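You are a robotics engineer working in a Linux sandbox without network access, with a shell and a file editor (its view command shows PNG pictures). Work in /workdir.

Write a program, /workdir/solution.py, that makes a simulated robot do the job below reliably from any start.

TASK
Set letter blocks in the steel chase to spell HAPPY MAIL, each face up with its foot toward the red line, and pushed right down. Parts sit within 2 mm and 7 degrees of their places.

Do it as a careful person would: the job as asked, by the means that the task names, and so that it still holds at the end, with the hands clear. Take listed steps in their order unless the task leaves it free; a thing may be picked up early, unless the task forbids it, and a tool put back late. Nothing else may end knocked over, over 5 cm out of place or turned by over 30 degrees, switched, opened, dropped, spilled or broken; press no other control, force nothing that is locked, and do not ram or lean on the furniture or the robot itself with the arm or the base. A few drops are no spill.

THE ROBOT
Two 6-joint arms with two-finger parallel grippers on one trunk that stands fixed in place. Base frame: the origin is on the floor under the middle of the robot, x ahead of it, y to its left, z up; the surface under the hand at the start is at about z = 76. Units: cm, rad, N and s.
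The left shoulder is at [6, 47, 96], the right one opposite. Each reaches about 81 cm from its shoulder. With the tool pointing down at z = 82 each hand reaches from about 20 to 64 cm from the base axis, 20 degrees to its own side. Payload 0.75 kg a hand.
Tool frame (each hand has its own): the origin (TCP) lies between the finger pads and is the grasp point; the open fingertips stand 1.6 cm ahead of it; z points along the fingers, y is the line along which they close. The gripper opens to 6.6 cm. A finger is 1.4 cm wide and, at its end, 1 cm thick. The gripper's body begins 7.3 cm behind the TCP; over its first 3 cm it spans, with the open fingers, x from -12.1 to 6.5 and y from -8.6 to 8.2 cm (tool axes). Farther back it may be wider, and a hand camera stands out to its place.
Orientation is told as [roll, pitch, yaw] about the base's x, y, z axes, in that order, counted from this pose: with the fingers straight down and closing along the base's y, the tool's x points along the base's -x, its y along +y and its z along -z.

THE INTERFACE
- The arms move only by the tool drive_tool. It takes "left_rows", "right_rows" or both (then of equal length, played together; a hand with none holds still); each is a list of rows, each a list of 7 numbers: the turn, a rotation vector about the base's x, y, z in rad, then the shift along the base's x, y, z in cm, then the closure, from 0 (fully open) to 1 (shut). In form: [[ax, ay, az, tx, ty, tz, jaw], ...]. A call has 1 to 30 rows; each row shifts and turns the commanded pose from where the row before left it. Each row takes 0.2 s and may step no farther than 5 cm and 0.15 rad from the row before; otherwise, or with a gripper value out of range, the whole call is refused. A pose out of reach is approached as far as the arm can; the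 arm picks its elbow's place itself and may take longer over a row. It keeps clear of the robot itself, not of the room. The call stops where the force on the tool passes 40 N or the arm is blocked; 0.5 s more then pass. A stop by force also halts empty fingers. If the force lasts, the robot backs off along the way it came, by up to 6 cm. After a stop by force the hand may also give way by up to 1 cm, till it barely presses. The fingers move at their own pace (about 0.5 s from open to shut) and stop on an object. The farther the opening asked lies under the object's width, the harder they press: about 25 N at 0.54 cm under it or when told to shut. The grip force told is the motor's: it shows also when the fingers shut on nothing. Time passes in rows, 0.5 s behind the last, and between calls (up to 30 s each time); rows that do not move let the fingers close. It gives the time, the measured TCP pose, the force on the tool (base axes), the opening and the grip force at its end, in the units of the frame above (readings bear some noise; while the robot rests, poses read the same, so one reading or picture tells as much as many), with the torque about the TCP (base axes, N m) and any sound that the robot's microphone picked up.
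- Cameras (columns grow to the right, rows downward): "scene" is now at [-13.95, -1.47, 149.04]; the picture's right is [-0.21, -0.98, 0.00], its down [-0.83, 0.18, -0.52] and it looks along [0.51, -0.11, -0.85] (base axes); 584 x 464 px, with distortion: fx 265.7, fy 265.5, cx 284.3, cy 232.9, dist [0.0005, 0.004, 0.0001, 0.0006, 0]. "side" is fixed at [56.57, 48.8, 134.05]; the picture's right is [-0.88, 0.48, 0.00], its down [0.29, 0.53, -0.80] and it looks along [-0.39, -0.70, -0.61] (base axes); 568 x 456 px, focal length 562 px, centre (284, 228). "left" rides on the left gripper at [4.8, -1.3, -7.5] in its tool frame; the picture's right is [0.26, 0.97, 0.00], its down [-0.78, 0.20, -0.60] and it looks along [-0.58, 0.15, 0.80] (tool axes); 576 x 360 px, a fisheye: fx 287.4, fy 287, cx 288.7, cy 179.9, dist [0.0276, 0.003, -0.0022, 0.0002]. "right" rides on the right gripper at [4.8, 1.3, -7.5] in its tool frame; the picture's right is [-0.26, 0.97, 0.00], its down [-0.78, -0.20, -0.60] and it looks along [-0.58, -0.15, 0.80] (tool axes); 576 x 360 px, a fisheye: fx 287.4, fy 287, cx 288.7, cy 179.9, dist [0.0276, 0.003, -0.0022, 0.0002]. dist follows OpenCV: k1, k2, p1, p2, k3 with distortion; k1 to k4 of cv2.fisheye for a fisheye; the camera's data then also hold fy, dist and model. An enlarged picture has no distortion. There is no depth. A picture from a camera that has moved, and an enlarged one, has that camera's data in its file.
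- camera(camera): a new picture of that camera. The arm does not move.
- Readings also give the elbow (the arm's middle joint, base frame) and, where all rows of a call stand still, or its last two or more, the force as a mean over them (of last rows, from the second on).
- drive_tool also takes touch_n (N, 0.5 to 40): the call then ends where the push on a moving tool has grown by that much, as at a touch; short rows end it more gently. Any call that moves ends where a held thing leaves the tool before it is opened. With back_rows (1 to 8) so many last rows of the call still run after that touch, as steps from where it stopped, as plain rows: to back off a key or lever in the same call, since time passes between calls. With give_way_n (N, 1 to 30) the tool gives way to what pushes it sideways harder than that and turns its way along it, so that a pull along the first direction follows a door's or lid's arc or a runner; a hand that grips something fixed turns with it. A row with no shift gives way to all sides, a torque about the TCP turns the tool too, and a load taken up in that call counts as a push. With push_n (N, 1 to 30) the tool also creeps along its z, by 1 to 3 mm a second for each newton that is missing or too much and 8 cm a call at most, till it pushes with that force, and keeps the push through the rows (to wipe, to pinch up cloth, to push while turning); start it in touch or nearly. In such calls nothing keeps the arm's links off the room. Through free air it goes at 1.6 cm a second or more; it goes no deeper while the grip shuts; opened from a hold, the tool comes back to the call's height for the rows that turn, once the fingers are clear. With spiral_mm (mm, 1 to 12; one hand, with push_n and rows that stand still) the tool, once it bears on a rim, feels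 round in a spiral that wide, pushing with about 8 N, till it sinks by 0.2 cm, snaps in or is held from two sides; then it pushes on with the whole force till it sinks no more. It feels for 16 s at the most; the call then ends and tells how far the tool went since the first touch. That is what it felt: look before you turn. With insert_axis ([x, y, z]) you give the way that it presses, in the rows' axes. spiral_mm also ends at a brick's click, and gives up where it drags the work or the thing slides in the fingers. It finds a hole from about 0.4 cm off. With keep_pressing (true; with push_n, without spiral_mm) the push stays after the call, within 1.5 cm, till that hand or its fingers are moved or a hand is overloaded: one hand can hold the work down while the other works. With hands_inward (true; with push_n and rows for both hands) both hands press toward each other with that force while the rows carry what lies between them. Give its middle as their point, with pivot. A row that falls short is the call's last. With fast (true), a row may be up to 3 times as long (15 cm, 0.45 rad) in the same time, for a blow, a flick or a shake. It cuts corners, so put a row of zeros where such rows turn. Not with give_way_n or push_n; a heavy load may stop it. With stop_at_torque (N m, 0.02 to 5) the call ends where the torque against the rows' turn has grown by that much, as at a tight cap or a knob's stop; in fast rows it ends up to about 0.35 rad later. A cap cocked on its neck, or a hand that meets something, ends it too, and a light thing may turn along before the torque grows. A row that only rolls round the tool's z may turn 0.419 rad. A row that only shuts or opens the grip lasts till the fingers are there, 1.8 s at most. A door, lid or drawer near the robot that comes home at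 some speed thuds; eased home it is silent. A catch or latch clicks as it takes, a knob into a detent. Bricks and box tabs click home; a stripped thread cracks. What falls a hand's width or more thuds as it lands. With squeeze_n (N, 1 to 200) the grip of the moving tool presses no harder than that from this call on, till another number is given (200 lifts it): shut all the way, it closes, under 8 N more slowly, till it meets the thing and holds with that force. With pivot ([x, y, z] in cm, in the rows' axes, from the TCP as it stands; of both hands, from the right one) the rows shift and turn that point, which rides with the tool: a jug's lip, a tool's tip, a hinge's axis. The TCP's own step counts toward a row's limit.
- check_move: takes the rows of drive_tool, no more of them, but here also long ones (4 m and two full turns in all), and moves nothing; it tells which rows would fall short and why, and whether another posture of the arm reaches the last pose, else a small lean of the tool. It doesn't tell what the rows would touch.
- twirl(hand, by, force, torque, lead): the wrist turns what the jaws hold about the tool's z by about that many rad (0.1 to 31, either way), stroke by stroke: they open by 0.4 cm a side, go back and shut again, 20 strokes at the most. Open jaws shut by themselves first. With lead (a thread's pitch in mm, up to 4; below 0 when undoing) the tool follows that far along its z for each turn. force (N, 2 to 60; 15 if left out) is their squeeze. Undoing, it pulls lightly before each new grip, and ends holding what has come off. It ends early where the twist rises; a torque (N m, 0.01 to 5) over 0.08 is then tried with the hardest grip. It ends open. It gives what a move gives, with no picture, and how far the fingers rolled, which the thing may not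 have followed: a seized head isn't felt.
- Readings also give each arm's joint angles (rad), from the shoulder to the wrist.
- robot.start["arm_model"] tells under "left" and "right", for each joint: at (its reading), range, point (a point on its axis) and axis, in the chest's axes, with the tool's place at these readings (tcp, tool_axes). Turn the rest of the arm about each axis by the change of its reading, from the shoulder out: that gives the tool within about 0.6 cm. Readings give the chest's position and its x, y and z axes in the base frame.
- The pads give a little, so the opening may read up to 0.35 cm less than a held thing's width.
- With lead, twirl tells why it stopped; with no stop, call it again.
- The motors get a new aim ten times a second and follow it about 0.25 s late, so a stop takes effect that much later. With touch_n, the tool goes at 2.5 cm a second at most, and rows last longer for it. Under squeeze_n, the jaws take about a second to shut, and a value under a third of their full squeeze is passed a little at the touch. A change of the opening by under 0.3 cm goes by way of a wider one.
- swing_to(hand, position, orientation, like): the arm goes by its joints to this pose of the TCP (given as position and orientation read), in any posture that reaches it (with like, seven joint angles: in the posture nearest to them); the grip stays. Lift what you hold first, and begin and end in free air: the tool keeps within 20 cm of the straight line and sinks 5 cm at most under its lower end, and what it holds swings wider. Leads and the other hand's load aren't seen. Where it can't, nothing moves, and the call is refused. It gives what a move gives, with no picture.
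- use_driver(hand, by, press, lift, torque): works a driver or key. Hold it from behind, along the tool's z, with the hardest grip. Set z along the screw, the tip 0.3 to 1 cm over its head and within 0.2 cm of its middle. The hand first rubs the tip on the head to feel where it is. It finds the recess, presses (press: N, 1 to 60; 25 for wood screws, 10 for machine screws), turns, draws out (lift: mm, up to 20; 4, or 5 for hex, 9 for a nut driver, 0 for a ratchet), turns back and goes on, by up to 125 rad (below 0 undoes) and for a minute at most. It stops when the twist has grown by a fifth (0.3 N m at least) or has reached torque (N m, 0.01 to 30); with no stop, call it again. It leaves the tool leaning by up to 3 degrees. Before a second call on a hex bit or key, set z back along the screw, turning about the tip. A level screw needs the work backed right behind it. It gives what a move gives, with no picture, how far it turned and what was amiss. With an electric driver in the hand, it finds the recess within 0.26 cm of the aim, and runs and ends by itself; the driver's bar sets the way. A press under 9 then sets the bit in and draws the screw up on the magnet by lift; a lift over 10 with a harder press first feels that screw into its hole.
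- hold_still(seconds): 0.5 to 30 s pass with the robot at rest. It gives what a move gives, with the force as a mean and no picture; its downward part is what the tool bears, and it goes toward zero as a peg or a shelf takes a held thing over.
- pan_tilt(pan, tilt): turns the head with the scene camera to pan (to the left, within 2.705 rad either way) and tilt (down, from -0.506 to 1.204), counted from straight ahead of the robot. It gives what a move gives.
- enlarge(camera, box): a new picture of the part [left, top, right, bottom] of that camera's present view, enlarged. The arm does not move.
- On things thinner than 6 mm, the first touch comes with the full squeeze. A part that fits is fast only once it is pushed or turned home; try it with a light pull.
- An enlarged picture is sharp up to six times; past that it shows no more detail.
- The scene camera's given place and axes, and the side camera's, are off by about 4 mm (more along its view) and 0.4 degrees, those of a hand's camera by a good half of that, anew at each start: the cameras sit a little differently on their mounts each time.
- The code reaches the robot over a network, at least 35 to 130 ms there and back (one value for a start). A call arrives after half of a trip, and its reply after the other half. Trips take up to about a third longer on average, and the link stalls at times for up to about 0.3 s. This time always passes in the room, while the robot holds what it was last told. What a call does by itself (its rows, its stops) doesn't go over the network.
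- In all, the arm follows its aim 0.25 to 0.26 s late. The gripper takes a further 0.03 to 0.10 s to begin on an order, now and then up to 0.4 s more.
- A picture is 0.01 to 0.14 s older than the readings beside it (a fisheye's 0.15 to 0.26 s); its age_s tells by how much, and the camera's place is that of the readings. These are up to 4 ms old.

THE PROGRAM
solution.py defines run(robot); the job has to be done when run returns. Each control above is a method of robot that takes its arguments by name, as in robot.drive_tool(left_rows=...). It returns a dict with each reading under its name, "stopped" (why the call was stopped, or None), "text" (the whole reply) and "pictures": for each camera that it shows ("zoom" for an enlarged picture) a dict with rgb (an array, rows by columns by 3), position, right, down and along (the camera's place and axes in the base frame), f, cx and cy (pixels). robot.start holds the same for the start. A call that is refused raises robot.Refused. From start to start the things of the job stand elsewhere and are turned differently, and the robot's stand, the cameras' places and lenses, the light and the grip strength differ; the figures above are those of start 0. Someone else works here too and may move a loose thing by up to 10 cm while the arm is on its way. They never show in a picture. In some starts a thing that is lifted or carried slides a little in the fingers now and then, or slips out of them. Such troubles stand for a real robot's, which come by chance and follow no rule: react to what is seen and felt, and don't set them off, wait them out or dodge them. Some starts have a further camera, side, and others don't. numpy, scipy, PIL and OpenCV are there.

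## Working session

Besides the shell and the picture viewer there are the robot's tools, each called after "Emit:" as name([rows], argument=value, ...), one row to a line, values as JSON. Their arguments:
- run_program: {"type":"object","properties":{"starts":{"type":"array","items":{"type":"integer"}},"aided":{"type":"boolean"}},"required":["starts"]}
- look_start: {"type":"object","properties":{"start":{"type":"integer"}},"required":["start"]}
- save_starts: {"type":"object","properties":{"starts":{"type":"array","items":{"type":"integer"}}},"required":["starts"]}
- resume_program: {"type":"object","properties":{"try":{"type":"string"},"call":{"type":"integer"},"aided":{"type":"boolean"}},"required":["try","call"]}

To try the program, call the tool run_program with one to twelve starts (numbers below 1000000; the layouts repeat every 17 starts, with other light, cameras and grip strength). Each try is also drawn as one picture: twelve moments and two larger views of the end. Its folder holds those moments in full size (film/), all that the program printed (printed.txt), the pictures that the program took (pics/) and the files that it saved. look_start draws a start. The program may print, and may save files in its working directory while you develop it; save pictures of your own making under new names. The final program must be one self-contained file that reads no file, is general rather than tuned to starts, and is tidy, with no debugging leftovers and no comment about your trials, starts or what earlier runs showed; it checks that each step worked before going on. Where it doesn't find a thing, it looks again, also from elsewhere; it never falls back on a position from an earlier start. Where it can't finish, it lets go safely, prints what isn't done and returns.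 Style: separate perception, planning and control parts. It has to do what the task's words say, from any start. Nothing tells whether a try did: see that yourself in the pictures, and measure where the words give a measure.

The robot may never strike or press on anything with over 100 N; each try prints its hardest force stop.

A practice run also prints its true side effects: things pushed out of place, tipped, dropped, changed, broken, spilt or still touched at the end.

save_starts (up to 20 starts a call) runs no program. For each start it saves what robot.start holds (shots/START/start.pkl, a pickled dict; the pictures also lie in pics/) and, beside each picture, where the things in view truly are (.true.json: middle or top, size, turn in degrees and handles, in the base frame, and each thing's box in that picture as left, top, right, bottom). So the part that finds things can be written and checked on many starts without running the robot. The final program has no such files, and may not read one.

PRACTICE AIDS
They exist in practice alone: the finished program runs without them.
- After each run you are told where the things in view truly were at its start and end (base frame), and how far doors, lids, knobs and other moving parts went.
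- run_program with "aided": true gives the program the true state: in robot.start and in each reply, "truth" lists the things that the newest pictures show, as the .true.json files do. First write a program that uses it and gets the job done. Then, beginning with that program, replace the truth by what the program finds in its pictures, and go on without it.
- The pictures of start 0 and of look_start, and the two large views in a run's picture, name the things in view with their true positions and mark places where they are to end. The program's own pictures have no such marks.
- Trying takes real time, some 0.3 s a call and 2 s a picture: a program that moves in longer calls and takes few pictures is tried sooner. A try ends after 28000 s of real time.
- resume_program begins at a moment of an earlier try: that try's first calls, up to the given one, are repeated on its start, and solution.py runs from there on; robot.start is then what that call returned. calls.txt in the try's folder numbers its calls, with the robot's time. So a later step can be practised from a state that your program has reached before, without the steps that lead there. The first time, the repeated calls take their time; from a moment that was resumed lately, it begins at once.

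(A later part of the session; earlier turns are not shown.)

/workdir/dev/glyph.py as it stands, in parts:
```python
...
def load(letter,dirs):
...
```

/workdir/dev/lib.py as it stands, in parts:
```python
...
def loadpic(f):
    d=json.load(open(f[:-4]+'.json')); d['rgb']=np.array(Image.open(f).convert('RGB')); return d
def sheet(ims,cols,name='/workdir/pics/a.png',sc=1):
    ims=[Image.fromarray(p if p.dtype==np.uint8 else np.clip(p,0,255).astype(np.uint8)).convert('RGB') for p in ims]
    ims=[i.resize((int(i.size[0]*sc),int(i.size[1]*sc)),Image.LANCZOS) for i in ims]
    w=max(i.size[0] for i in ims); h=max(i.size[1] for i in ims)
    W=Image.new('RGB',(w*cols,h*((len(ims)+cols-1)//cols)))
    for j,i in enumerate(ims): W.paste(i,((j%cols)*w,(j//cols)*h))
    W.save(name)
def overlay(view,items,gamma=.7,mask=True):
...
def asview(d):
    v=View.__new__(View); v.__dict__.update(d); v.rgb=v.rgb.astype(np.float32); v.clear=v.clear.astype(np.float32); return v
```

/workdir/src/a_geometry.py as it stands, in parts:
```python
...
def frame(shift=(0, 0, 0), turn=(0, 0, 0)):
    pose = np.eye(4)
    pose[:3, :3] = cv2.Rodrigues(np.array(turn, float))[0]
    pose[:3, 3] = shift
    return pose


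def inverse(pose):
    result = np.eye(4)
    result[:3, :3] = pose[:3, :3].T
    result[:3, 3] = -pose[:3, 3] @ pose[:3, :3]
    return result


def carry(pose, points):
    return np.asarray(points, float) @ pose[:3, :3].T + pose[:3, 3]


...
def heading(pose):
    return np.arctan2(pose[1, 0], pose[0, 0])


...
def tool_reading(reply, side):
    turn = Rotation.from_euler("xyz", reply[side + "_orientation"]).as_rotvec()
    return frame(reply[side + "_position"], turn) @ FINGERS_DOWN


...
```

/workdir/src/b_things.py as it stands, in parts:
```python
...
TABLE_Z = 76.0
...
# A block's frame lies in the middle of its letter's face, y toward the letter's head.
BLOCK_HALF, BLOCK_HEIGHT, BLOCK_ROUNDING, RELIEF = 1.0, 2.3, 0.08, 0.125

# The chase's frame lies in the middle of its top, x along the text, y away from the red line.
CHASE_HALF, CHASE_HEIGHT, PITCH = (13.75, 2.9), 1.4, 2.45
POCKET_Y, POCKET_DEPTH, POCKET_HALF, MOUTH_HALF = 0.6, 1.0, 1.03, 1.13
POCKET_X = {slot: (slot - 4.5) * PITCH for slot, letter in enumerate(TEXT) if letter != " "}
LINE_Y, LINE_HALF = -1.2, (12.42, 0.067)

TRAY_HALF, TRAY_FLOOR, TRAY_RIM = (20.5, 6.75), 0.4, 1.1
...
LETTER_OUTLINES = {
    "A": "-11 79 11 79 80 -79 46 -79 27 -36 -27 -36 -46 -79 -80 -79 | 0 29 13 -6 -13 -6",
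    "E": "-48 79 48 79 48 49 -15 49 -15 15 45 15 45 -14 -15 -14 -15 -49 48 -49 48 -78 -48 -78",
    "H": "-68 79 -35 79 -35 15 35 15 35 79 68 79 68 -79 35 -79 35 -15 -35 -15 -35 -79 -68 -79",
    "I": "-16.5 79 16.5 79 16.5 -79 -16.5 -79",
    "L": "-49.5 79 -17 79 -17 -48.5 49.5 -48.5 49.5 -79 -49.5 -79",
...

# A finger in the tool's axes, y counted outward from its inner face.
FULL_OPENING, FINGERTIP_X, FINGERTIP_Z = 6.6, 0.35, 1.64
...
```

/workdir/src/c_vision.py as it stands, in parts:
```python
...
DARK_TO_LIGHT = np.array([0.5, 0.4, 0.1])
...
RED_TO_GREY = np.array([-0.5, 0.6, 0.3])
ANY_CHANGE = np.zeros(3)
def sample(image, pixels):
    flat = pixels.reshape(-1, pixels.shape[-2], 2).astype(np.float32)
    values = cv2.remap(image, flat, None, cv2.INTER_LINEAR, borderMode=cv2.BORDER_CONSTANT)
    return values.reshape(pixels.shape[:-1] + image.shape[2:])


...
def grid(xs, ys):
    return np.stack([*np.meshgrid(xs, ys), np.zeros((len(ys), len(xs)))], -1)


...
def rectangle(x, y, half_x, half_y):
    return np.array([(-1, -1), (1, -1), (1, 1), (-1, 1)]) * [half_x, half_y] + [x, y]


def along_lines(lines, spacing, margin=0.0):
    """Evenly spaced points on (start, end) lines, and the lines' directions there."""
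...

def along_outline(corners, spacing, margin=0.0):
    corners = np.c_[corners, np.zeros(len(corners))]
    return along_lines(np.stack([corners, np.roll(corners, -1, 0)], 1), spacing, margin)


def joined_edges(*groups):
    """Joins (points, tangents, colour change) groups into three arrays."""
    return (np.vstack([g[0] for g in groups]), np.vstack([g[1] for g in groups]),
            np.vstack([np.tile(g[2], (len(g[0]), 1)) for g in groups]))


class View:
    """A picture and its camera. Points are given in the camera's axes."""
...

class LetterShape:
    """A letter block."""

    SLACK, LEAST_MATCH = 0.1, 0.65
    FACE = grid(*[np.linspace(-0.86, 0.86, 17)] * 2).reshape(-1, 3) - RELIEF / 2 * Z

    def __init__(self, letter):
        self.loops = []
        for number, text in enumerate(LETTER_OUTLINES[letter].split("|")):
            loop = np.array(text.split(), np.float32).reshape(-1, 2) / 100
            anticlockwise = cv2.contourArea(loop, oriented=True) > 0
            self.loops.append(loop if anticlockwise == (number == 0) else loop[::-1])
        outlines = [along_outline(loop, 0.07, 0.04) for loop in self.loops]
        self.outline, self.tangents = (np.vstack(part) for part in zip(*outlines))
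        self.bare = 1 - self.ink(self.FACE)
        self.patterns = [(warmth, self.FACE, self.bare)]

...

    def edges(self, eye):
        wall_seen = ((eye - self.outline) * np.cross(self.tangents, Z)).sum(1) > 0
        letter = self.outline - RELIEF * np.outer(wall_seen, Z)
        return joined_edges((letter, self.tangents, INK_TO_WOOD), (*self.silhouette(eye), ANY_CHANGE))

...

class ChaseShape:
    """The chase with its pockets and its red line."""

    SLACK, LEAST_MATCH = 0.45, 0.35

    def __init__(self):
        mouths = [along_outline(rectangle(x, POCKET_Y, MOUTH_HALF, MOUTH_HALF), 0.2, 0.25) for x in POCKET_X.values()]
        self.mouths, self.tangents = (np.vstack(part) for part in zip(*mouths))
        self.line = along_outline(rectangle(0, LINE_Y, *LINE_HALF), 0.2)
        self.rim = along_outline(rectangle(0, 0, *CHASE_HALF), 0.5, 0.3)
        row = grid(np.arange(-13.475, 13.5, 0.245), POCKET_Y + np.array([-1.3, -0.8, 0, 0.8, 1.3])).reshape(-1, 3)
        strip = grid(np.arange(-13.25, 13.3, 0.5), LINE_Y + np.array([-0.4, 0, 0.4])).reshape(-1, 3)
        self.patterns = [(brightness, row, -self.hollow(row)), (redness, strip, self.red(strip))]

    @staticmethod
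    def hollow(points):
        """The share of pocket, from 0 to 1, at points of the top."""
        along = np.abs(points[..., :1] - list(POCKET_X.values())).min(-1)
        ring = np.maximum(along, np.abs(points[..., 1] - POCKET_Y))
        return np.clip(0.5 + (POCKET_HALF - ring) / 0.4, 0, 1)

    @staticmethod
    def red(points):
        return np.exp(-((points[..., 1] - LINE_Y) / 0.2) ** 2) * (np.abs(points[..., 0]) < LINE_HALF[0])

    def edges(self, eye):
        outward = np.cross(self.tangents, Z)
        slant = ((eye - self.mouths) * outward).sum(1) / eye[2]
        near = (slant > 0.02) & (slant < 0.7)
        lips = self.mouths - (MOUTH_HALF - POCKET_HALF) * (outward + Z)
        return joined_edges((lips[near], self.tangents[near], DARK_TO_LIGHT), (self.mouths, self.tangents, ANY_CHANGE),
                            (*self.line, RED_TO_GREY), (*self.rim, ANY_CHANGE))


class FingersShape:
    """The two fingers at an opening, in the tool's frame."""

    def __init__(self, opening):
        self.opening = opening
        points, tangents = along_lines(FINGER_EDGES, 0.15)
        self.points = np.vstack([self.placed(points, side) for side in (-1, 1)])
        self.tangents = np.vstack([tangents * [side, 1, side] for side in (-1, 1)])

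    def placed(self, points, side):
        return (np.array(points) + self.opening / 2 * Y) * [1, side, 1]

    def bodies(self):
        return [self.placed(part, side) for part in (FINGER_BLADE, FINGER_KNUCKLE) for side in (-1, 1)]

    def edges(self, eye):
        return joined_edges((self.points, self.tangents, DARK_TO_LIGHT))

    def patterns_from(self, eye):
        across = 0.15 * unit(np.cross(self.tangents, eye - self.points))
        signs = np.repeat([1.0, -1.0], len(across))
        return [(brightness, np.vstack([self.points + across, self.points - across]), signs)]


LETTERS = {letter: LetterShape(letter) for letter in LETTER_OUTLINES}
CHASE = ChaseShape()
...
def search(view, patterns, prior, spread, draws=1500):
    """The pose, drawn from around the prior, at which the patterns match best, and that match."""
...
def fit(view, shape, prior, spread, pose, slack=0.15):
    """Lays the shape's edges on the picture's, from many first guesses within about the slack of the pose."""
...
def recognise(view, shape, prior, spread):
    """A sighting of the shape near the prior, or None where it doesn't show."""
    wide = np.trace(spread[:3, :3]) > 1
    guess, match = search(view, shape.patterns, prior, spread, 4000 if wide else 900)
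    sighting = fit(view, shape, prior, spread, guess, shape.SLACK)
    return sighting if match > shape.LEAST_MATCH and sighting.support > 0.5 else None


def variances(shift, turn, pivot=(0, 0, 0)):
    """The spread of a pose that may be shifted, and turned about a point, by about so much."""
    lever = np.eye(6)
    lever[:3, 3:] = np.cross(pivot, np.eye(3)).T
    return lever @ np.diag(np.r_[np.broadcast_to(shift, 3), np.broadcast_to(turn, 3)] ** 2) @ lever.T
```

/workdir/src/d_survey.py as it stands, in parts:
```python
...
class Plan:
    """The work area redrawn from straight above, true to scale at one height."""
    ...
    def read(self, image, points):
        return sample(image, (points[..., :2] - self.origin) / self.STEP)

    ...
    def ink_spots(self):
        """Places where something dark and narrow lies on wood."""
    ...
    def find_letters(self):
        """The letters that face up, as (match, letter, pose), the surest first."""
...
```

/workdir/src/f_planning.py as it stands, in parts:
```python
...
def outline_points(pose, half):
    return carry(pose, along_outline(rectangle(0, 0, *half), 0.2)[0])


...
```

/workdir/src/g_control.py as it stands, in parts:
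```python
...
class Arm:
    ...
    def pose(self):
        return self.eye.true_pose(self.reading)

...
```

View /workdir/pics/a.png

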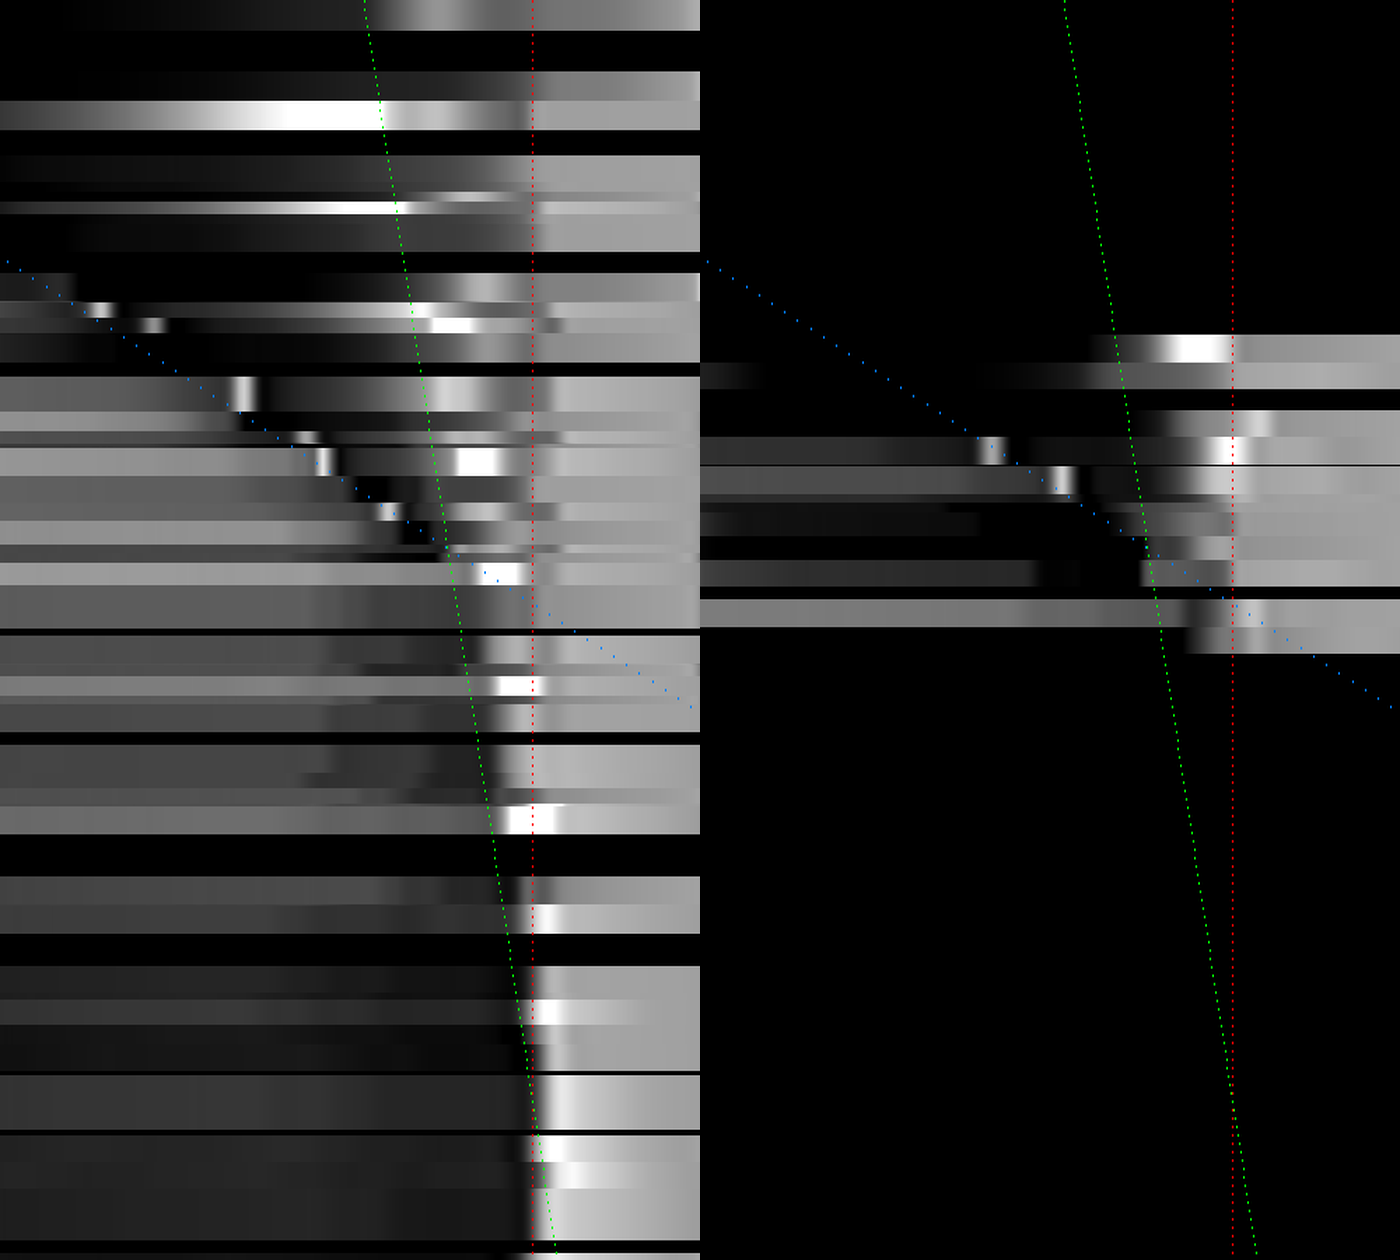

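```bash
cd /workdir && python3 - <<'E'
p='src/b_things.py'; s=open(p).read()
s=s.replace("BLOCK_HALF, BLOCK_HEIGHT, BLOCK_ROUNDING, RELIEF = 1.0, 2.3, 0.08, 0.125","BLOCK_HALF, BLOCK_HEIGHT, BLOCK_ROUNDING, RELIEF = 1.0, 2.33, 0.08, 0.125")
s=s.replace("(13.75, 2.9), 1.4, 2.45","(13.75, 2.885), 1.43, 2.45")
s=s.replace("POCKET_Y, POCKET_DEPTH, POCKET_HALF, MOUTH_HALF = 0.6, 1.0, 1.03, 1.13","POCKET_Y, POCKET_DEPTH, POCKET_HALF, CHAMFER = 0.59, 0.9, 1.04, 0.1")
s=s.replace("-1.2, (12.42, 0.067)","-1.197, (12.41, 0.067)")
s=s.replace('''# A finger in the tool's axes''','''# The straight-sided letters of the words EMBOSSING CHASE on the chase's margin, and where each begins.
PRINT_OUTLINES = {
    "A": "0 0 23 64 38 64 61 0 48 0 42 16 19 16 13 0 | 22 26 30.5 52 39 26",
    "E": "0 0 0 64 50 64 50 54 13 54 13 37 47 37 47 27 13 27 13 10 52 10 52 0",
    "H": "0 0 0 64 13 64 13 38 41 38 41 64 54 64 54 0 41 0 41 27 13 27 13 0",
    "I": "0 0 0 64 13 64 13 0",
    "M": "0 0 0 64 18 64 32 18 46 64 64 64 64 0 52 0 52 48 37 0 27 0 12 48 12 0",
    "N": "0 0 0 64 15 64 42 17 42 64 54 64 54 0 39 0 12 47 12 0",
}
PRINT_Y = -2.43
PRINT_X = [("E", -4.52), ("M", -3.905), ("I", -0.55), ("N", -0.28), ("H", 2.005), ("A", 2.635), ("E", 3.935)]

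# A finger in the tool's axes''')
open(p,'w').write(s)
p='src/c_vision.py'; s=open(p).read()
a=s.index('class LetterShape:'); b=s.index('    def edges(self, eye):\n        wall_seen')
s=s[:a]+'''class Lettering:
    """Dark letters on a plane, from (outline, x, y) items."""

    def __init__(self, items):
        self.loops = []
        for outline, x, y in items:
            for number, text in enumerate(outline.split("|")):
                loop = np.array(text.split(), np.float32).reshape(-1, 2) / 100
                anticlockwise = cv2.contourArea(loop, oriented=True) > 0
                self.loops.append((loop if anticlockwise == (number == 0) else loop[::-1]) + [x, y])
        self.outline, self.tangents = along_outlines(self.loops, 0.07, 0.04)

    def ink(self, points):
        """The share of letter, from 0 to 1, at points of the plane."""
        drawing = np.zeros((1000, 1000), np.float32)
        cv2.fillPoly(drawing, [np.int32(np.round(loop * 100 + 500)) for loop in self.loops], 1)
        return sample(cv2.GaussianBlur(drawing, (0, 0), 5), points[..., :2] * 100 + 500)


class LetterShape(Lettering):
    """A letter block."""

    SLACK, LEAST_MATCH = 0.1, 0.65
    FACE = grid(*[np.linspace(-0.86, 0.86, 17)] * 2).reshape(-1, 3) - RELIEF / 2 * Z

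    def __init__(self, letter):
        super().__init__([(LETTER_OUTLINES[letter], 0, 0)])
        self.bare = 1 - self.ink(self.FACE)

    def patterns(self, eye):
        return [(warmth, self.FACE, self.bare)]

'''+s[b:]
s=s.replace('''def along_outline(corners, spacing, margin=0.0):
    corners = np.c_[corners, np.zeros(len(corners))]
    return along_lines(np.stack([corners, np.roll(corners, -1, 0)], 1), spacing, margin)
''','''def along_outlines(loops, spacing, margin=0.0):
    loops = [np.c_[corners, np.zeros(len(corners))] for corners in loops]
    return along_lines([line for loop in loops for line in zip(loop, np.roll(loop, -1, 0))], spacing, margin)
''')
a=s.index('class ChaseShape:'); b=s.index('class FingersShape:')
s=s[:a]+'''class ChaseShape:
    """The chase with its pockets, its red line and its print."""

    SLACK, LEAST_MATCH = 0.35, 0.35

    def __init__(self):
        pockets = [rectangle(x, POCKET_Y, POCKET_HALF, POCKET_HALF) for x in POCKET_X.values()]
        self.walls, self.tangents = along_outlines(pockets, 0.15, 0.12)
        self.outward = np.cross(self.tangents, Z)
        self.line = along_outlines([rectangle(0, LINE_Y, *LINE_HALF)], 0.2)
        self.line_ends = along_lines([[(end * LINE_HALF[0], LINE_Y - end * 0.03, 0),
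                                       (end * LINE_HALF[0], LINE_Y + end * 0.03, 0)] for end in (-1, 1)], 0.01)
        self.rim = along_outlines([rectangle(0, 0, *CHASE_HALF)], 0.3, 0.2)
        self.print = Lettering([(PRINT_OUTLINES[letter], x, PRINT_Y) for letter, x in PRINT_X])
        self.strip = grid(np.arange(-13.25, 13.3, 0.5), LINE_Y + np.array([-0.4, 0, 0.4])).reshape(-1, 3)

    @staticmethod
    def inset(points):
        """How far points lie inside the nearest pocket."""
        along = np.abs(points[..., :1] - list(POCKET_X.values())).min(-1)
        return POCKET_HALF - np.maximum(along, np.abs(points[..., 1] - POCKET_Y))

    def hollow(self, points):
        """The share of pocket, from 0 to 1, at points of the top."""
        return np.clip(0.5 + self.inset(points) / 0.4, 0, 1)

    @staticmethod
    def red(points):
        return np.exp(-((points[..., 1] - LINE_Y) / 0.2) ** 2) * (np.abs(points[..., 0]) < LINE_HALF[0])

    def patterns(self, eye):
        inside, outside = (self.walls[::3] + way * self.outward[::3] for way in (-0.2, 0.18))
        signs = np.repeat([-1.0, 1.0], len(inside))
        return [(brightness, np.vstack([inside - 0.1 * Z, outside]), signs), (redness, self.strip, self.red(self.strip))]

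    def edges(self, eye):
        slant = ((eye - self.walls) * self.outward).sum(1) / eye[2]
        mouths, floors = self.walls + CHAMFER * self.outward, self.walls - POCKET_DEPTH * Z
        brinks = np.where((slant[:, None] > 0) & (slant[:, None] < 1), self.walls - CHAMFER * Z, mouths)
        floor_seen = (slant < -0.05) & (self.inset(floors + (eye - floors) * POCKET_DEPTH / eye[2]) > 0.04)
        return joined_edges((brinks, self.tangents, DARK_TO_LIGHT),
                            (floors[floor_seen], self.tangents[floor_seen], -DARK_TO_LIGHT),
                            (self.print.outline, self.print.tangents, DARK_TO_LIGHT),
                            (*self.line, RED_TO_GREY), (*self.line_ends, RED_TO_GREY), (*self.rim, ANY_CHANGE))


'''+s[b:]
s=s.replace("def patterns_from(self, eye)","def patterns(self, eye)")
s=s.replace("search(view, shape.patterns, prior,","search(view, shape.patterns(inverse(prior)[:3, 3]), prior,")
open(p,'w').write(s)
for p in ('src/e_handeye.py','src/f_planning.py'):
    s=open(p).read(); s=s.replace('patterns_from','patterns').replace("along_outline(rectangle(0, 0, *half), 0.2)","along_outlines([rectangle(0, 0, *half)], 0.2)"); open(p,'w').write(s)
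E
cat > dev/e1.py <<'E'
# held block relative to the chase from single pictures, against the truth
exec(open('/workdir/dev/lib.py').read())
np.set_printoptions(precision=1,sign=' ')
def cases(ds):
    for d in ds:
        F=pickle.load(open(d+'/fits.pkl','rb'))
        for a,b in zip(F,F[1:]):
            if b['name']=='ChaseShape' and a['call']==b['call'] and b['held'] and a['name'] in LETTERS:
                ch=[t for t in b['truth'] if 'chase' in t['name']][0]; C=frame((*ch['centre'][:2],77.43),np.radians(ch['yaw'])*Z)
                bel=carry(inverse(b['pose'])@a['pose'],-1.165*Z)
                p=min([carry(inverse(C),t['centre']) for t in b['truth'] if t['name']=='letter %s block'%a['name'].lower()],key=lambda p:np.linalg.norm(p-bel))
                yield d,a,b,p
def wide(b):
    return b['spread']+variances((.2,.12,.15),0)
if __name__=='__main__':
    out=[]; rng=np.random.default_rng(1)
    for d,a,b,p in cases(sys.argv[1:]):
        va,vb=asview(a['view']),asview(b['view']); t0=time.time()
        h=recognise(va,LETTERS[a['name']],a['prior'],a['spread']); sp=wide(b)
        if h is None: continue
        prior=b['prior']; 
        guess,match=search(vb,CHASE.patterns(inverse(prior)[:3,3]),prior,sp,900); c=fit(vb,CHASE,prior,sp,guess,CHASE.SLACK)
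        e=lambda c:(p-carry(inverse(c)@h.pose,-1.165*Z))*10
        out.append(np.r_[e(c.pose),e(guess)]); eye=inverse(c.pose)[:3,3]
        print(d[-7:],b['call'],b['side'][0],a['name'],'x %5.1f z %.1f eye %5.1f'%(p[0],p[2]-1.165,eye[0]),'old',e(b['pose']),'search',e(guess),'new',e(c.pose),'m %.2f s %.2f %.1fs'%(match,c.support,time.time()-t0),flush=True)
    out=np.array(out); np.set_printoptions(precision=2); print(out.mean(0),out.std(0))
E
python3 dev/e1.py runs/012_start14 runs/012_start5 > /tmp/1.txt & python3 dev/e1.py runs/012_start0 > /tmp/2.txt; wait; cat /tmp/1.txt /tmp/2.txt
```

```text
start14 30 r H x -11.3 z 2.2 eye -15.3 old [ 0.7 -0.6 -2.6] search [ 0.  -2.8 -2.6] new [ 0.4  0.2 -2.2] m 0.96 s 0.73 0.6s
start14 32 r H x -10.8 z 0.5 eye -14.9 old [ 1.1 -0.2 -1.4] search [ 2.1 -2.  -2.7] new [ 0.9  0.  -0.9] m 0.93 s 0.69 0.5s
start14 74 l A x  -8.5 z 2.2 eye  -4.0 old [ 2.9 -0.5  0. ] search [ 0.6  0.3  2.5] new [-0.3  0.4 -0.1] m 0.87 s 0.78 0.6s
start14 77 l A x  -8.2 z 0.7 eye  -3.6 old [ 3.6 -0.2  0.3] search [ 0.8  0.1  2.5] new [ 0.2  0.2  0.4] m 0.86 s 0.75 0.6s
start14 85 l A x  -8.2 z 1.6 eye  -3.6 old [ 3.8 -0.6  1.6] search [ 1.  -0.6  2. ] new [ 0.4 -0.1  1.7] m 0.87 s 0.77 0.6s
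start14 91 l A x  -8.2 z 0.8 eye  -3.6 old [ 3.9  0.4  2.2] search [ 2.  -0.1  1.8] new [ 0.5  0.8  2.6] m 0.87 s 0.76 0.6s
start14 95 l A x  -8.2 z 1.8 eye  -3.6 old [ 4.1 -0.9  1.2] search [ 1.6 -0.4  3.6] new [ 0.4 -0.2  0.9] m 0.88 s 0.85 0.6s
start14 99 l A x  -8.2 z 0.8 eye  -3.6 old [ 5.2 -0.3  1.5] search [ 3.5  1.   0.7] new [ 1.8  0.1  1.7] m 0.87 s 0.85 0.6s
start14 110 l A x  -7.9 z 2.0 eye  -3.4 old [ 4.  -1.2  1.8] search [ 1.7 -0.8  1.9] new [ 0.5 -0.5  1.6] m 0.89 s 0.82 0.6s
start14 112 l A x  -8.2 z 0.8 eye  -3.4 old [ 4.3 -0.9  0.6] search [ 2.1 -0.4  0.9] new [ 0.4 -0.3 -0.8] m 0.87 s 0.82 0.6s
start14 163 r A x  -8.6 z 1.7 eye  -4.3 old [ 0.3 -0.9 -2.1] search [ 0.3 -0.1 -1.4] new [ 0.2 -0.2 -1.5] m 0.91 s 0.94 0.6s
start14 166 r A x  -8.5 z 0.4 eye  -4.1 old [ 0.1  1.4 -0.2] search [-0.3  2.  -2.9] new [-0.6  1.4  1.7] m 0.86 s 0.93 0.6s
start14 199 r P x  -6.0 z 2.2 eye  -1.9 old [ 0.3 -0.9 -2.1] search [ 0.6  0.2 -1. ] new [ 0.4 -0.6 -1.6] m 0.91 s 0.99 0.6s
start14 201 r P x  -5.9 z 0.3 eye  -1.8 old [ 0.1 -0.6 -2.3] search [-0.5  1.1 -5.9] new [ 0.3 -0.5 -1.5] m 0.85 s 0.98 0.7s
start14 235 r P x  -6.2 z 2.0 eye  -2.1 old [ 0.5 -0.6 -3.4] search [ 0.4 -1.1 -0.2] new [ 0.5 -0.2 -2.9] m 0.78 s 0.90 0.6s
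start14 245 r P x  -6.6 z 1.9 eye  -2.3 old [-0.7  1.2 -3. ] search [-0.9 -2.4  0.3] new [ 0.1 -0.3  0.5] m 0.76 s 0.91 0.6s
_start5 37 l H x -10.8 z 2.3 eye  -8.8 old [ 0.2 -0.8 -1.8] search [ 1.  -1.1 -0.5] new [-0.7  0.6  0.9] m 0.85 s 0.82 0.6s
_start5 39 l H x -11.1 z 0.5 eye  -9.0 old [-0.5  0.1 -0.6] search [ 0.5  0.1  0.2] new [-0.2  0.1 -0.8] m 0.80 s 0.62 0.6s
_start5 58 l A x  -8.5 z 2.1 eye  -4.0 old [-0.3  0.3 -0.7] search [ 0.   0.2  0.4] new [-0.1  1.  -0.6] m 0.82 s 0.76 0.6s
_start5 61 l A x  -8.5 z 0.7 eye  -3.9 old [ 1.1  0.1  0.4] search [ 1.3  0.   0.9] new [ 1.2  0.1  0.9] m 0.81 s 0.77 0.6s
_start5 94 l P x  -6.3 z 1.8 eye  -1.7 old [ 0.9 -0.3 -1.6] search [ 0.3 -0.3 -0.6] new [ 0.3 -0.3 -1.5] m 0.82 s 0.77 0.6s
_start5 96 l P x  -6.1 z 0.5 eye  -1.5 old [ 1.3  0.2 -0.5] search [ 1.1 -0.1 -0.4] new [ 0.9 -0.1 -0.1] m 0.81 s 0.80 0.6s
_start5 134 r P x  -3.6 z 2.5 eye  -5.4 old [ 0.4 -1.1 -1.2] search [ 0.8 -1.3 -0.3] new [ 0.3 -0.8 -0.3] m 0.90 s 0.93 0.5s
_start5 136 r P x  -3.7 z 0.5 eye  -5.5 old [-0.3 -0.3 -1.4] search [-1.2 -0.1  1.7] new [-0.4  0.  -0.1] m 0.90 s 0.90 0.5s
_start5 166 l P x  -3.7 z 2.0 eye   0.9 old [ 0.9 -0.3  0.4] search [-0.2  0.5  0.9] new [ 0.1  0.1  0.3] m 0.82 s 0.85 0.6s
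_start5 168 l P x  -3.4 z 0.6 eye   1.1 old [ 1.6 -0.5 -0.4] search [ 2.8  0.1  1.7] new [ 0.8 -0.3 -0.2] m 0.79 s 0.83 0.6s
_start5 179 l P x  -3.3 z 1.9 eye   1.4 old [ 1.1 -0.2  1.7] search [-0.2 -2.2 -1.5] new [ 0.3 -0.2  2.2] m 0.84 s 0.85 0.6s
_start5 189 l P x  -3.3 z 0.8 eye   1.9 old [ 0.9 -0.9 -0.3] search [ 2.3  0.2  2.2] new [ 0.  -0.7  0. ] m 0.83 s 0.82 0.6s
_start5 217 l Y x  -1.2 z 2.2 eye   2.2 old [-0.1 -0.8 -0.7] search [ 0.4 -0.7  1. ] new [-0.2 -0.5 -0.3] m 0.81 s 0.81 0.5s
_start5 221 l Y x  -1.2 z 0.3 eye   2.3 old [-1.9 -0.2 -2.4] search [-1.   0.6 -6.1] new [-1.8 -0.1 -1.8] m 0.76 s 0.87 0.5s
_start5 263 r M x   1.4 z 2.2 eye   0.1 old [ 0.8 -0.4 -0.6] search [ 0.5 -1.6 -0.7] new [ 0.6 -0.7 -0.3] m 0.74 s 0.99 0.5s
_start5 266 r M x   1.3 z 0.6 eye   0.1 old [ 0.8  0.2  0.3] search [-0.6 -1.5  1.3] new [-0.1 -0.2  1.1] m 0.60 s 0.99 0.6s
_start5 289 r M x   3.9 z 2.1 eye  -0.4 old [ 0.  -1.  -1.3] search [-1.9 -0.3  0.4] new [ 0.3 -0.1 -1.4] m 0.93 s 0.82 0.6s
_start5 291 r M x   3.7 z 0.6 eye  -0.7 old [-0.4 -0.5  0.5] search [-2.  -1.5  1.1] new [-0.1 -0.2  0.7] m 0.94 s 0.82 0.6s
_start5 315 r A x   6.2 z 2.2 eye  10.5 old [ 3.  -0.8 -0.5] search [-0.  -0.3 -0.4] new [-0.1 -0.3 -0. ] m 0.83 s 0.75 0.5s
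_start5 318 r A x   6.3 z 0.6 eye  10.7 old [ 2.5 -0.6  0.2] search [-1.3  0.   1.3] new [ 0.2 -0.2  0.8] m 0.80 s 0.77 0.5s
[ 0.21 -0.07 -0.03  0.49 -0.43  0.06] [ 0.59  0.46  1.27  1.25  1.01  2.09]
_start0 31 r H x -11.2 z 2.1 eye -15.2 old [-0.  -0.  -1.7] search [-0.9 -1.1 -0.5] new [-0.2  0.9 -1.3] m 0.88 s 0.76 0.6s
_start0 34 r H x -10.9 z 0.4 eye -15.1 old [-0.2 -0.1 -0.2] search [ 1.  -2.1 -1.8] new [-0.3  0.5  1.1] m 0.84 s 0.67 0.5s
_start0 40 r H x -10.9 z 1.7 eye -15.0 old [-0.2  0.6 -0.3] search [-1.7 -1.9  0.1] new [-0.3  0.5  0.3] m 0.85 s 0.78 0.5s
_start0 42 r H x -10.9 z 0.8 eye -15.7 old [-0.3  0.3 -0. ] search [-0.4 -0.5  0.4] new [-0.3  0.4  0.3] m 0.85 s 0.74 0.5s
_start0 53 r H x -11.0 z 1.5 eye -15.9 old [ 0.9 -0.2  0.9] search [ 0.4 -0.7  1.2] new [ 0.6 -0.1  1.6] m 0.90 s 0.73 0.6s
_start0 57 r H x -10.9 z 0.6 eye -15.8 old [-0.1 -0.2 -1.3] search [-0.5 -1.6 -2.3] new [ 0.3  0.1 -2.3] m 0.86 s 0.74 0.5s
_start0 64 r H x -11.0 z 1.4 eye -15.8 old [ 0.   0.6  0.1] search [-0.3 -0.4  0.9] new [-0.2  0.3  1. ] m 0.89 s 0.73 0.6s
_start0 68 r H x -10.9 z 0.7 eye -15.7 old [-0.2 -0.   0. ] search [-0.3 -1.2  0.4] new [-0.2  0.   0.3] m 0.85 s 0.78 0.6s
_start0 103 l A x  -8.6 z 2.1 eye  -4.0 old [ 0.3 -0.7 -0.6] search [ 0.5 -0.1  1.4] new [ 0.5 -0.1 -0.3] m 0.84 s 0.81 0.6s
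_start0 105 l A x  -8.6 z 0.7 eye  -4.0 old [ 0.1 -0.3 -0.3] search [ 0.2 -0.9  0.7] new [ 0.2 -0.2  0. ] m 0.83 s 0.82 0.6s
_start0 124 r P x  -6.3 z 2.1 eye  -1.9 old [-1.3 -0.3  0.2] search [-1.3  0.1  1.6] new [-1.2  0.   0.8] m 0.88 s 0.91 0.6s
_start0 126 r P x  -6.2 z 0.6 eye  -1.8 old [-0.6  0.3 -1.2] search [-0.9  0.9 -2.5] new [-0.4  0.5 -0.4] m 0.83 s 0.92 0.6s
_start0 146 r P x  -3.7 z 2.0 eye  -0.6 old [ 0.  -0.2 -2.3] search [-0.  -0.3 -0.7] new [ 0.2 -0.2 -1.7] m 0.88 s 0.94 0.6s
_start0 148 r P x  -3.5 z 0.5 eye  -0.4 old [ 0.4 -0.5 -1.8] search [ 0.2  0.1 -4.4] new [ 0.5 -0.4 -1.1] m 0.81 s 0.94 0.6s
_start0 175 r Y x  -1.2 z 2.1 eye   3.0 old [ 0.3 -1.  -2.8] search [-0.3 -2.5 -5. ] new [ 0.5 -0.7 -2.1] m 0.87 s 0.92 0.6s
_start0 178 r Y x  -1.1 z 0.4 eye   3.1 old [ 0.   0.7 -0.8] search [ 0.1  1.4 -7.9] new [ 0.2  0.9 -0.1] m 0.74 s 0.97 0.7s
_start0 204 r M x   3.7 z 1.8 eye  -0.5 old [ 0.4 -0.4 -0.8] search [ 0.6 -1.4 -3.7] new [ 0.7  0.3 -1. ] m 0.88 s 0.88 0.6s
_start0 206 r M x   3.9 z 0.6 eye  -0.3 old [ 0.1 -0.1 -0.7] search [ 1.  -1.3 -2.4] new [ 0.3  0.2 -0.6] m 0.90 s 0.84 0.7s
_start0 225 r A x   6.4 z 2.0 eye  10.6 old [ 0.3 -0.4 -2.3] search [ 0.6 -0.4 -0.6] new [ 0.4 -0.1 -1.9] m 0.88 s 0.79 0.6s
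_start0 227 r A x   6.3 z 0.4 eye  10.6 old [ 0.6 -0.5 -2. ] search [-1.   0.3 -0.6] new [-0.1 -0.1 -1.1] m 0.84 s 0.78 0.6s
_start0 256 r I x   8.5 z 2.5 eye  16.1 old [ 0.2 -1.4 -4.4] search [ 1.8 -0.3 -2.8] new [ 0.4 -0.9 -3.9] m 0.94 s 0.83 0.6s
_start0 259 r I x   8.7 z 0.1 eye  16.2 old [ 0.6  0.5 -0.7] search [ 0.9  0.9 -2.2] new [ 1.1  0.9  0.5] m 0.81 s 0.71 0.5s
_start0 295 r I x   8.2 z 2.4 eye  15.7 old [ 0.9 -2.7 -4.5] search [ 3.1 -2.5 -2.9] new [ 1.1 -2.5 -4.1] m 0.94 s 0.88 0.5s
_start0 297 r I x   8.7 z 0.3 eye  16.2 old [ 0.3 -0.6 -0.8] search [ 0.7 -0.1 -2. ] new [ 0.7 -0.2  0.1] m 0.85 s 0.74 0.5s
_start0 325 l L x -11.4 z 2.0 eye -15.8 old [-4.6  1.3 -0.8] search [-4.8  2.6 -3.4] new [-3.6  1.  -0.4] m 0.65 s 0.42 0.5s
_start0 331 l L x -11.6 z 0.6 eye -15.9 old [-3.2  0.4 -2.1] search [-4.7 -0.1 -4.9] new [-3.4  0.6 -0.8] m 0.48 s 0.42 0.5s
_start0 361 r L x  10.9 z 1.9 eye  15.2 old [ 0.5 -1.1 -3.2] search [ 2.8 -0.9 -1.9] new [ 0.6 -0.7 -2.5] m 0.47 s 0.75 0.5s
_start0 364 r L x  11.2 z 0.5 eye  15.2 old [ 0.7 -0.9 -0.8] search [ 2.2 -0.7 -3.5] new [ 2.5 -0.8  0.1] m 0.37 s 0.45 0.5s
[ 0.02  0.01 -0.7  -0.04 -0.52 -1.75] [ 1.16  0.7   1.38  1.72  1.13  2.24]
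```

```bash
cd /workdir && cat > dev/e2.py <<'E'
__name__='x'; exec(open('/workdir/dev/e1.py').read())
ims=[]
for d,a,b,p in cases([sys.argv[1]]):
    if str(b['call']) not in sys.argv[2:]: continue
    vb=asview(b['view']); sp=wide(b); prior=b['prior']
    guess,match=search(vb,CHASE.patterns(inverse(prior)[:3,3]),prior,sp,900); c=fit(vb,CHASE,prior,sp,guess,CHASE.SLACK)
    ims.append(overlay(vb,[(CHASE,c.pose)],gamma=.6))
sheet(ims,3,sc=1.1)
E
python3 dev/e2.py runs/012_start0 325 331 364
python3 - <<'E'
exec(open('/workdir/dev/lib.py').read())
np.set_printoptions(precision=1,sign=' ')
for d in ('runs/012_start0',):
    s,c=pickle.load(open(d+'/log.pkl','rb'))
    told={k:inverse(View(dict(s['pictures'][k],rgb=np.zeros((9,9,3)))).pose)@tool_reading(s,k) for k in('left','right')}
    for i in range(1,len(c)):
        if c[i][0] in('enlarge','camera') and c[i][1]['camera']!='scene' and c[i-1][0]=='drive_tool':
            k=c[i][1]['camera']; p=list(c[i][2]['pictures'].values())[0]; r=View(dict(p,rgb=np.zeros((9,9,3)))).pose@told[k]
            rows=np.array(list(c[i-1][1].values())[0])
            if i<200 or i>250 and i<300: print(i+1,k,len(rows),'last rows',np.linalg.norm(rows[-2:,3:6],axis=1)*10,'moved after',(r-tool_reading(c[i-1][2],k))[:3,3]*10,p.get('age_s'))
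E
```

```text
10 right 14 last rows [ 12.9   4.4] moved after [-0.3  0.4  0.1] 0.23
12 right 6 last rows [ 5.9  2.1] moved after [-0.5  0.   0.2] 0.241
14 right 8 last rows [ 2.2  0.8] moved after [-1.3 -0.8 -0. ] 0.244
17 right 2 last rows [ 0.  0.] moved after [-0.2 -0.1  0.2] 0.223
22 right 2 last rows [ 0.  0.] moved after [ 1.  -0.5  0.3] 0.241
31 right 2 last rows [ 12.2   5.3] moved after [ 1.  -0.8  0.1] 0.234
34 right 1 last rows [ 6.2] moved after [ 1.  -0.6 -0.1] 0.218
40 right 4 last rows [ 7.2  3. ] moved after [ 0.6 -0.6  0.4] 0.248
42 right 2 last rows [ 29.5   5.3] moved after [ 1.3 -0.3  0.2] 0.241
53 right 4 last rows [ 7.8  3.9] moved after [ 1.1 -0.6  0.3] 0.224
57 right 1 last rows [ 23.1] moved after [ 0.9 -0.7 -0.5] 0.237
64 right 4 last rows [ 7.2  3. ] moved after [ 1.  -0.6  0.3] 0.217
68 right 1 last rows [ 2.8] moved after [ 0.9 -0.5  0.1] 0.247
81 right 5 last rows [ 6.3  2.4] moved after [ 0.9 -0.6 -0.1] 0.249
86 left 20 last rows [ 8.7  2.9] moved after [-0.2 -0.4  0.2] 0.226
88 left 8 last rows [ 5.6  2.1] moved after [-0.3 -0.   0. ] 0.231
90 left 8 last rows [ 1.7  0.6] moved after [-0.4  0.4  0.2] 0.232
94 left 2 last rows [ 0.  0.] moved after [ 0.3 -0.6  0.1] 0.235
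103 left 2 last rows [ 10.4   5.8] moved after [ 0.5 -0.2  0.5] 0.203
105 left 3 last rows [ 7.3  3.6] moved after [ 1.  -0.1  0.3] 0.22
111 left 5 last rows [ 6.3  2.4] moved after [ 0.9 -0.5  0.4] 0.228
117 right 2 last rows [ 0.  0.] moved after [-0.9 -1.3  0.1] 0.217
124 right 2 last rows [ 6.2  6.2] moved after [-0.8 -0.6  0.2] 0.23
126 right 3 last rows [ 6.9  3.5] moved after [-1.3 -1.1 -0.1] 0.246
132 right 5 last rows [ 6.3  2.4] moved after [-1.4 -0.9  0.3] 0.221
137 right 2 last rows [ 0.  0.] moved after [-0.  -1.7  0. ] 0.247
146 right 2 last rows [ 26.2   6.5] moved after [-1.  -0.9 -0.2] 0.224
148 right 3 last rows [ 7.9  4. ] moved after [-1.2 -1.1  0.2] 0.235
160 right 5 last rows [ 6.3  2.4] moved after [-1.2 -0.9  0.1] 0.224
165 right 2 last rows [ 0.  0.] moved after [-0.5  0.3  0.2] 0.24
175 right 2 last rows [ 24.4   6.6] moved after [-1.  -1.2 -0. ] 0.23
178 right 1 last rows [ 3.1] moved after [-1.1 -1.1 -0.1] 0.222
183 right 5 last rows [ 6.3  2.4] moved after [-1.2 -1.1  0.4] 0.232
189 right 2 last rows [ 0.  0.] moved after [ 1.1 -1.   0. ] 0.225
256 right 1 last rows [ 21.8] moved after [-1.  -0.8 -0.3] 0.228
259 right 1 last rows [ 14.7] moved after [-1.2 -1.  -0.1] 0.249
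280 right 2 last rows [ 0.  0.] moved after [-1.  -0.9 -0.2] 0.222
295 right 1 last rows [ 20.9] moved after [-1.  -1.3 -0.2] 0.228
297 right 4 last rows [ 8.1  3.4] moved after [-1.1 -1.1 -0.1] 0.218
```

View /workdir/pics/a.png

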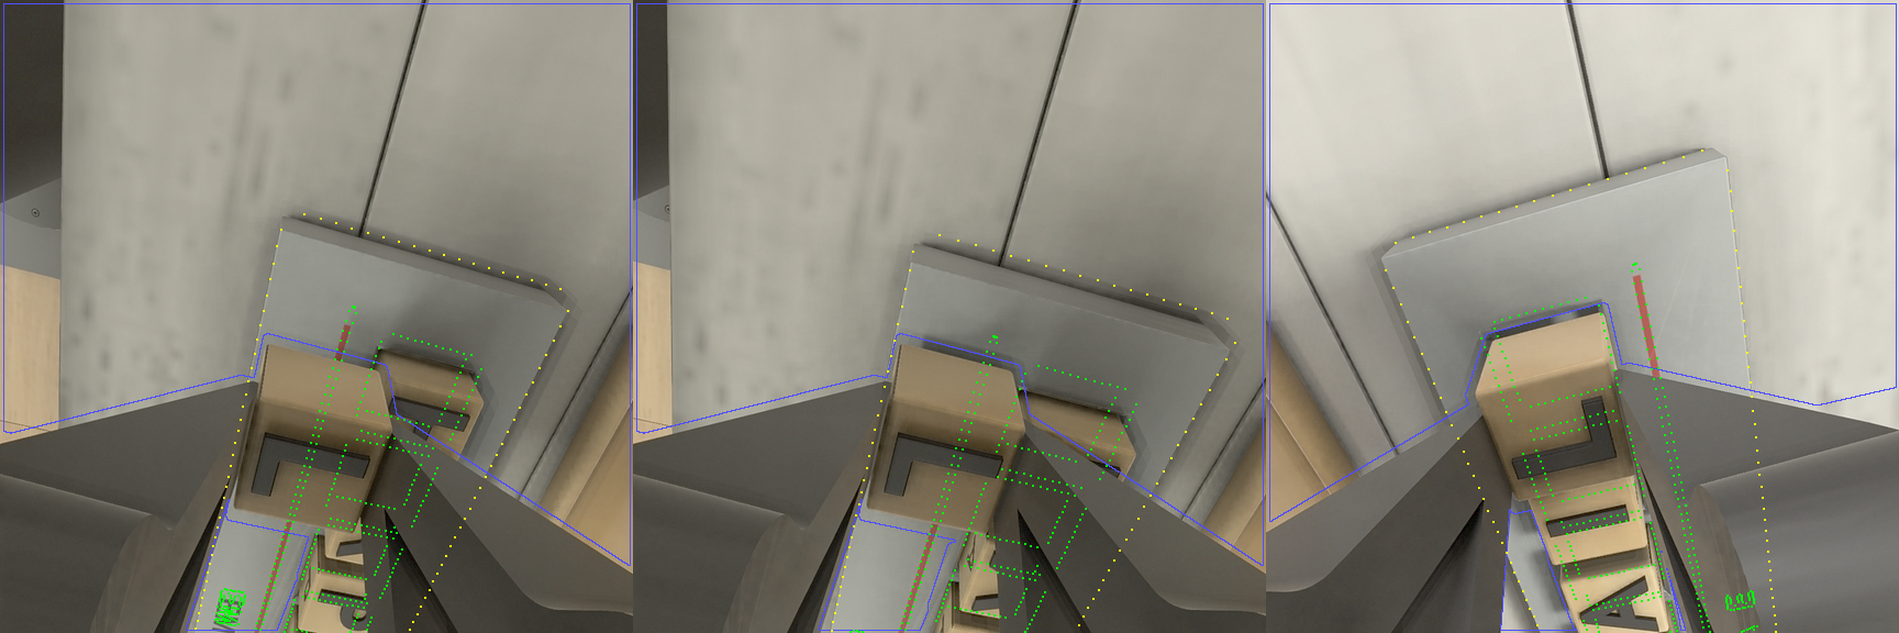

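```bash
cd /workdir && cat dev/lagfit.py dev/s1.py; python3 - <<'E'
exec(open('/workdir/dev/lib.py').read())
fs=sorted(glob.glob('runs/012_start0/pics/*_zoom.png'))[-3:]; views=[View(loadpic(f)) for f in fs]
P=Plan(views,TABLE_Z+TRAY_FLOOR+BLOCK_HEIGHT); sp=P.ink_spots(); print(sp)
for m,n,p in P.find_letters(): print(round(m,2),n,p[:2,3],np.degrees(heading(p)).round())
im=P.rgb[150:650,30:400].transpose(1,0,2)[::-1,::-1]
sheet([255*(im/255)**.7],1,sc=3)
E
```

```text
exec(open('/workdir/dev/lib.py').read())
np.set_printoptions(precision=1)
def moves(d,side):
    st,calls=pickle.load(open(d+'/log.pkl','rb')); K=Chain(st,side); aim=None; out=[]; read=tool_reading(st,side)
    for i,(n,k,r) in enumerate(calls):
        if n=='swing_to' and k['hand']==side:
            aim=frame(k['position'],Rotation.from_euler('xyz',k['orientation']).as_rotvec())@FINGERS_DOWN
        elif n=='drive_tool' and side+'_rows' in k and aim is not None:
            rows=np.array(k[side+'_rows']); A=[K.solve(aim)]
            for w in rows: p=aim[:3,3]+w[3:6]; aim=frame(turn=w[:3])@aim; aim[:3,3]=p; A.append(K.solve(aim))
            q=K.solve(tool_reading(r,side)); out.append(dict(i=i+1,A=np.array(A),q=q,q0=K.solve(read),rows=rows,R=K.reach(q),open=r[side+'_opening'],z=r[side+'_position'][2]))
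            if r['stopped']: aim=None
        if side+'_position' in r: read=tool_reading(r,side)
    return out
if __name__=='__main__':
    M=moves(sys.argv[1],sys.argv[2])
    for j in range(6):
        for sg in(-1,1):
            for lo,hi in((.0015,.006),(.006,.03),(.03,.15),(.15,9)):
                m=[x for x in M if lo<sg*(x['q']-x['q0'])[j]<hi and sg*(x['A'][-1]-x['A'][-2])[j]>0 and len(x['rows'])<30]
                if len(m)<4: continue
                y=np.array([(x['A'][-1]-x['q'])[j]*1e3+(0.85*x['R'][1] if j==1 and sg<0 else 0) for x in m])
                print(j,sg,(lo,hi),len(m),'med %.1f'%np.median(y),'sd %.1f'%(1.48*np.median(abs(y-np.median(y)))),'max',np.percentile(y,[0,100]))
exec(open('/workdir/dev/lib.py').read())
for s in sys.argv[1:]:
    w,P,T=pickle.load(open(f'runs/009_start{s}/log.pkl','rb'))
    t0=time.time(); sc=read_scene([View(p) for p in P]); print('start',s,time.time()-t0)
    if sc is None: print('none'); continue
    for t in T:
        if 'letter' not in t['name']: print('  ',t['name'],t.get('centre'),t.get('yaw'))
    print('  chase',sc.chase[:3,3],np.degrees(heading(sc.chase)),'tray',None if sc.tray is None else (sc.tray[:3,3],np.degrees(heading(sc.tray))))
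    L=[t for t in T if 'letter' in t['name'] and 'scale' not in t['name']]
    out=[]
    for t in L:
        b=min(sc.loose,key=lambda b:np.linalg.norm(b.pose[:2,3]-t['centre'][:2]))
        d=b.pose[:2,3]-t['centre'][:2]
        out.append('%s>%s(%.2f,%.2f,%.0f)'%(t['name'].split()[1].upper(),b.letter,d[0],d[1],np.degrees(wrap(heading(b.pose)-np.radians(t['yaw'])))))
    print('  ',len(L),len(sc.loose),' '.join(out))
[[ 44.96 -22.72]
 [ 25.12 -22.08]
 [ 29.52 -20.  ]
 [ 29.84 -18.4 ]
 [ 25.12 -17.84]
 [ 29.84 -16.  ]
 [ 30.   -13.76]
 [ 25.2  -13.36]
 [ 44.32 -12.08]
 [ 38.72 -12.  ]
 [ 25.2  -11.92]
 [ 20.    -9.92]
 [ 25.28  -9.68]
 [ 30.08  -8.48]
 [ 20.    -6.64]
 [ 25.28  -6.64]
 [ 26.32  -6.48]
 [ 30.08  -6.  ]
 [ 30.08  -3.52]
 [ 20.08  -2.56]
 [ 43.92  -1.36]
 [ 29.92  -1.2 ]
 [ 29.52  -0.08]
 [ 20.     0.08]
 [ 38.32   3.92]
 [ 20.08   7.28]
 [ 20.24  12.08]
 [ 20.    16.88]]
0.99 Y [29.92 -8.56] -90.0
0.99 I [ 29.84 -18.44] -90.0
0.99 M [ 29.84 -13.52] -90.0
0.99 O [38.32  3.96] -8.0
0.98 A [29.96 -1.24] -90.0
0.98 T [ 44.6 -22.8] -78.0
0.98 A [ 29.88 -15.96] -92.0
0.98 P [29.92 -3.68] -90.0
0.98 P [29.92 -6.12] -90.0
0.98 E [ 38.84 -12.08] -76.0
0.97 S [43.88 -1.36] -98.0
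0.96 R [ 44.24 -12.24] -100.0
```

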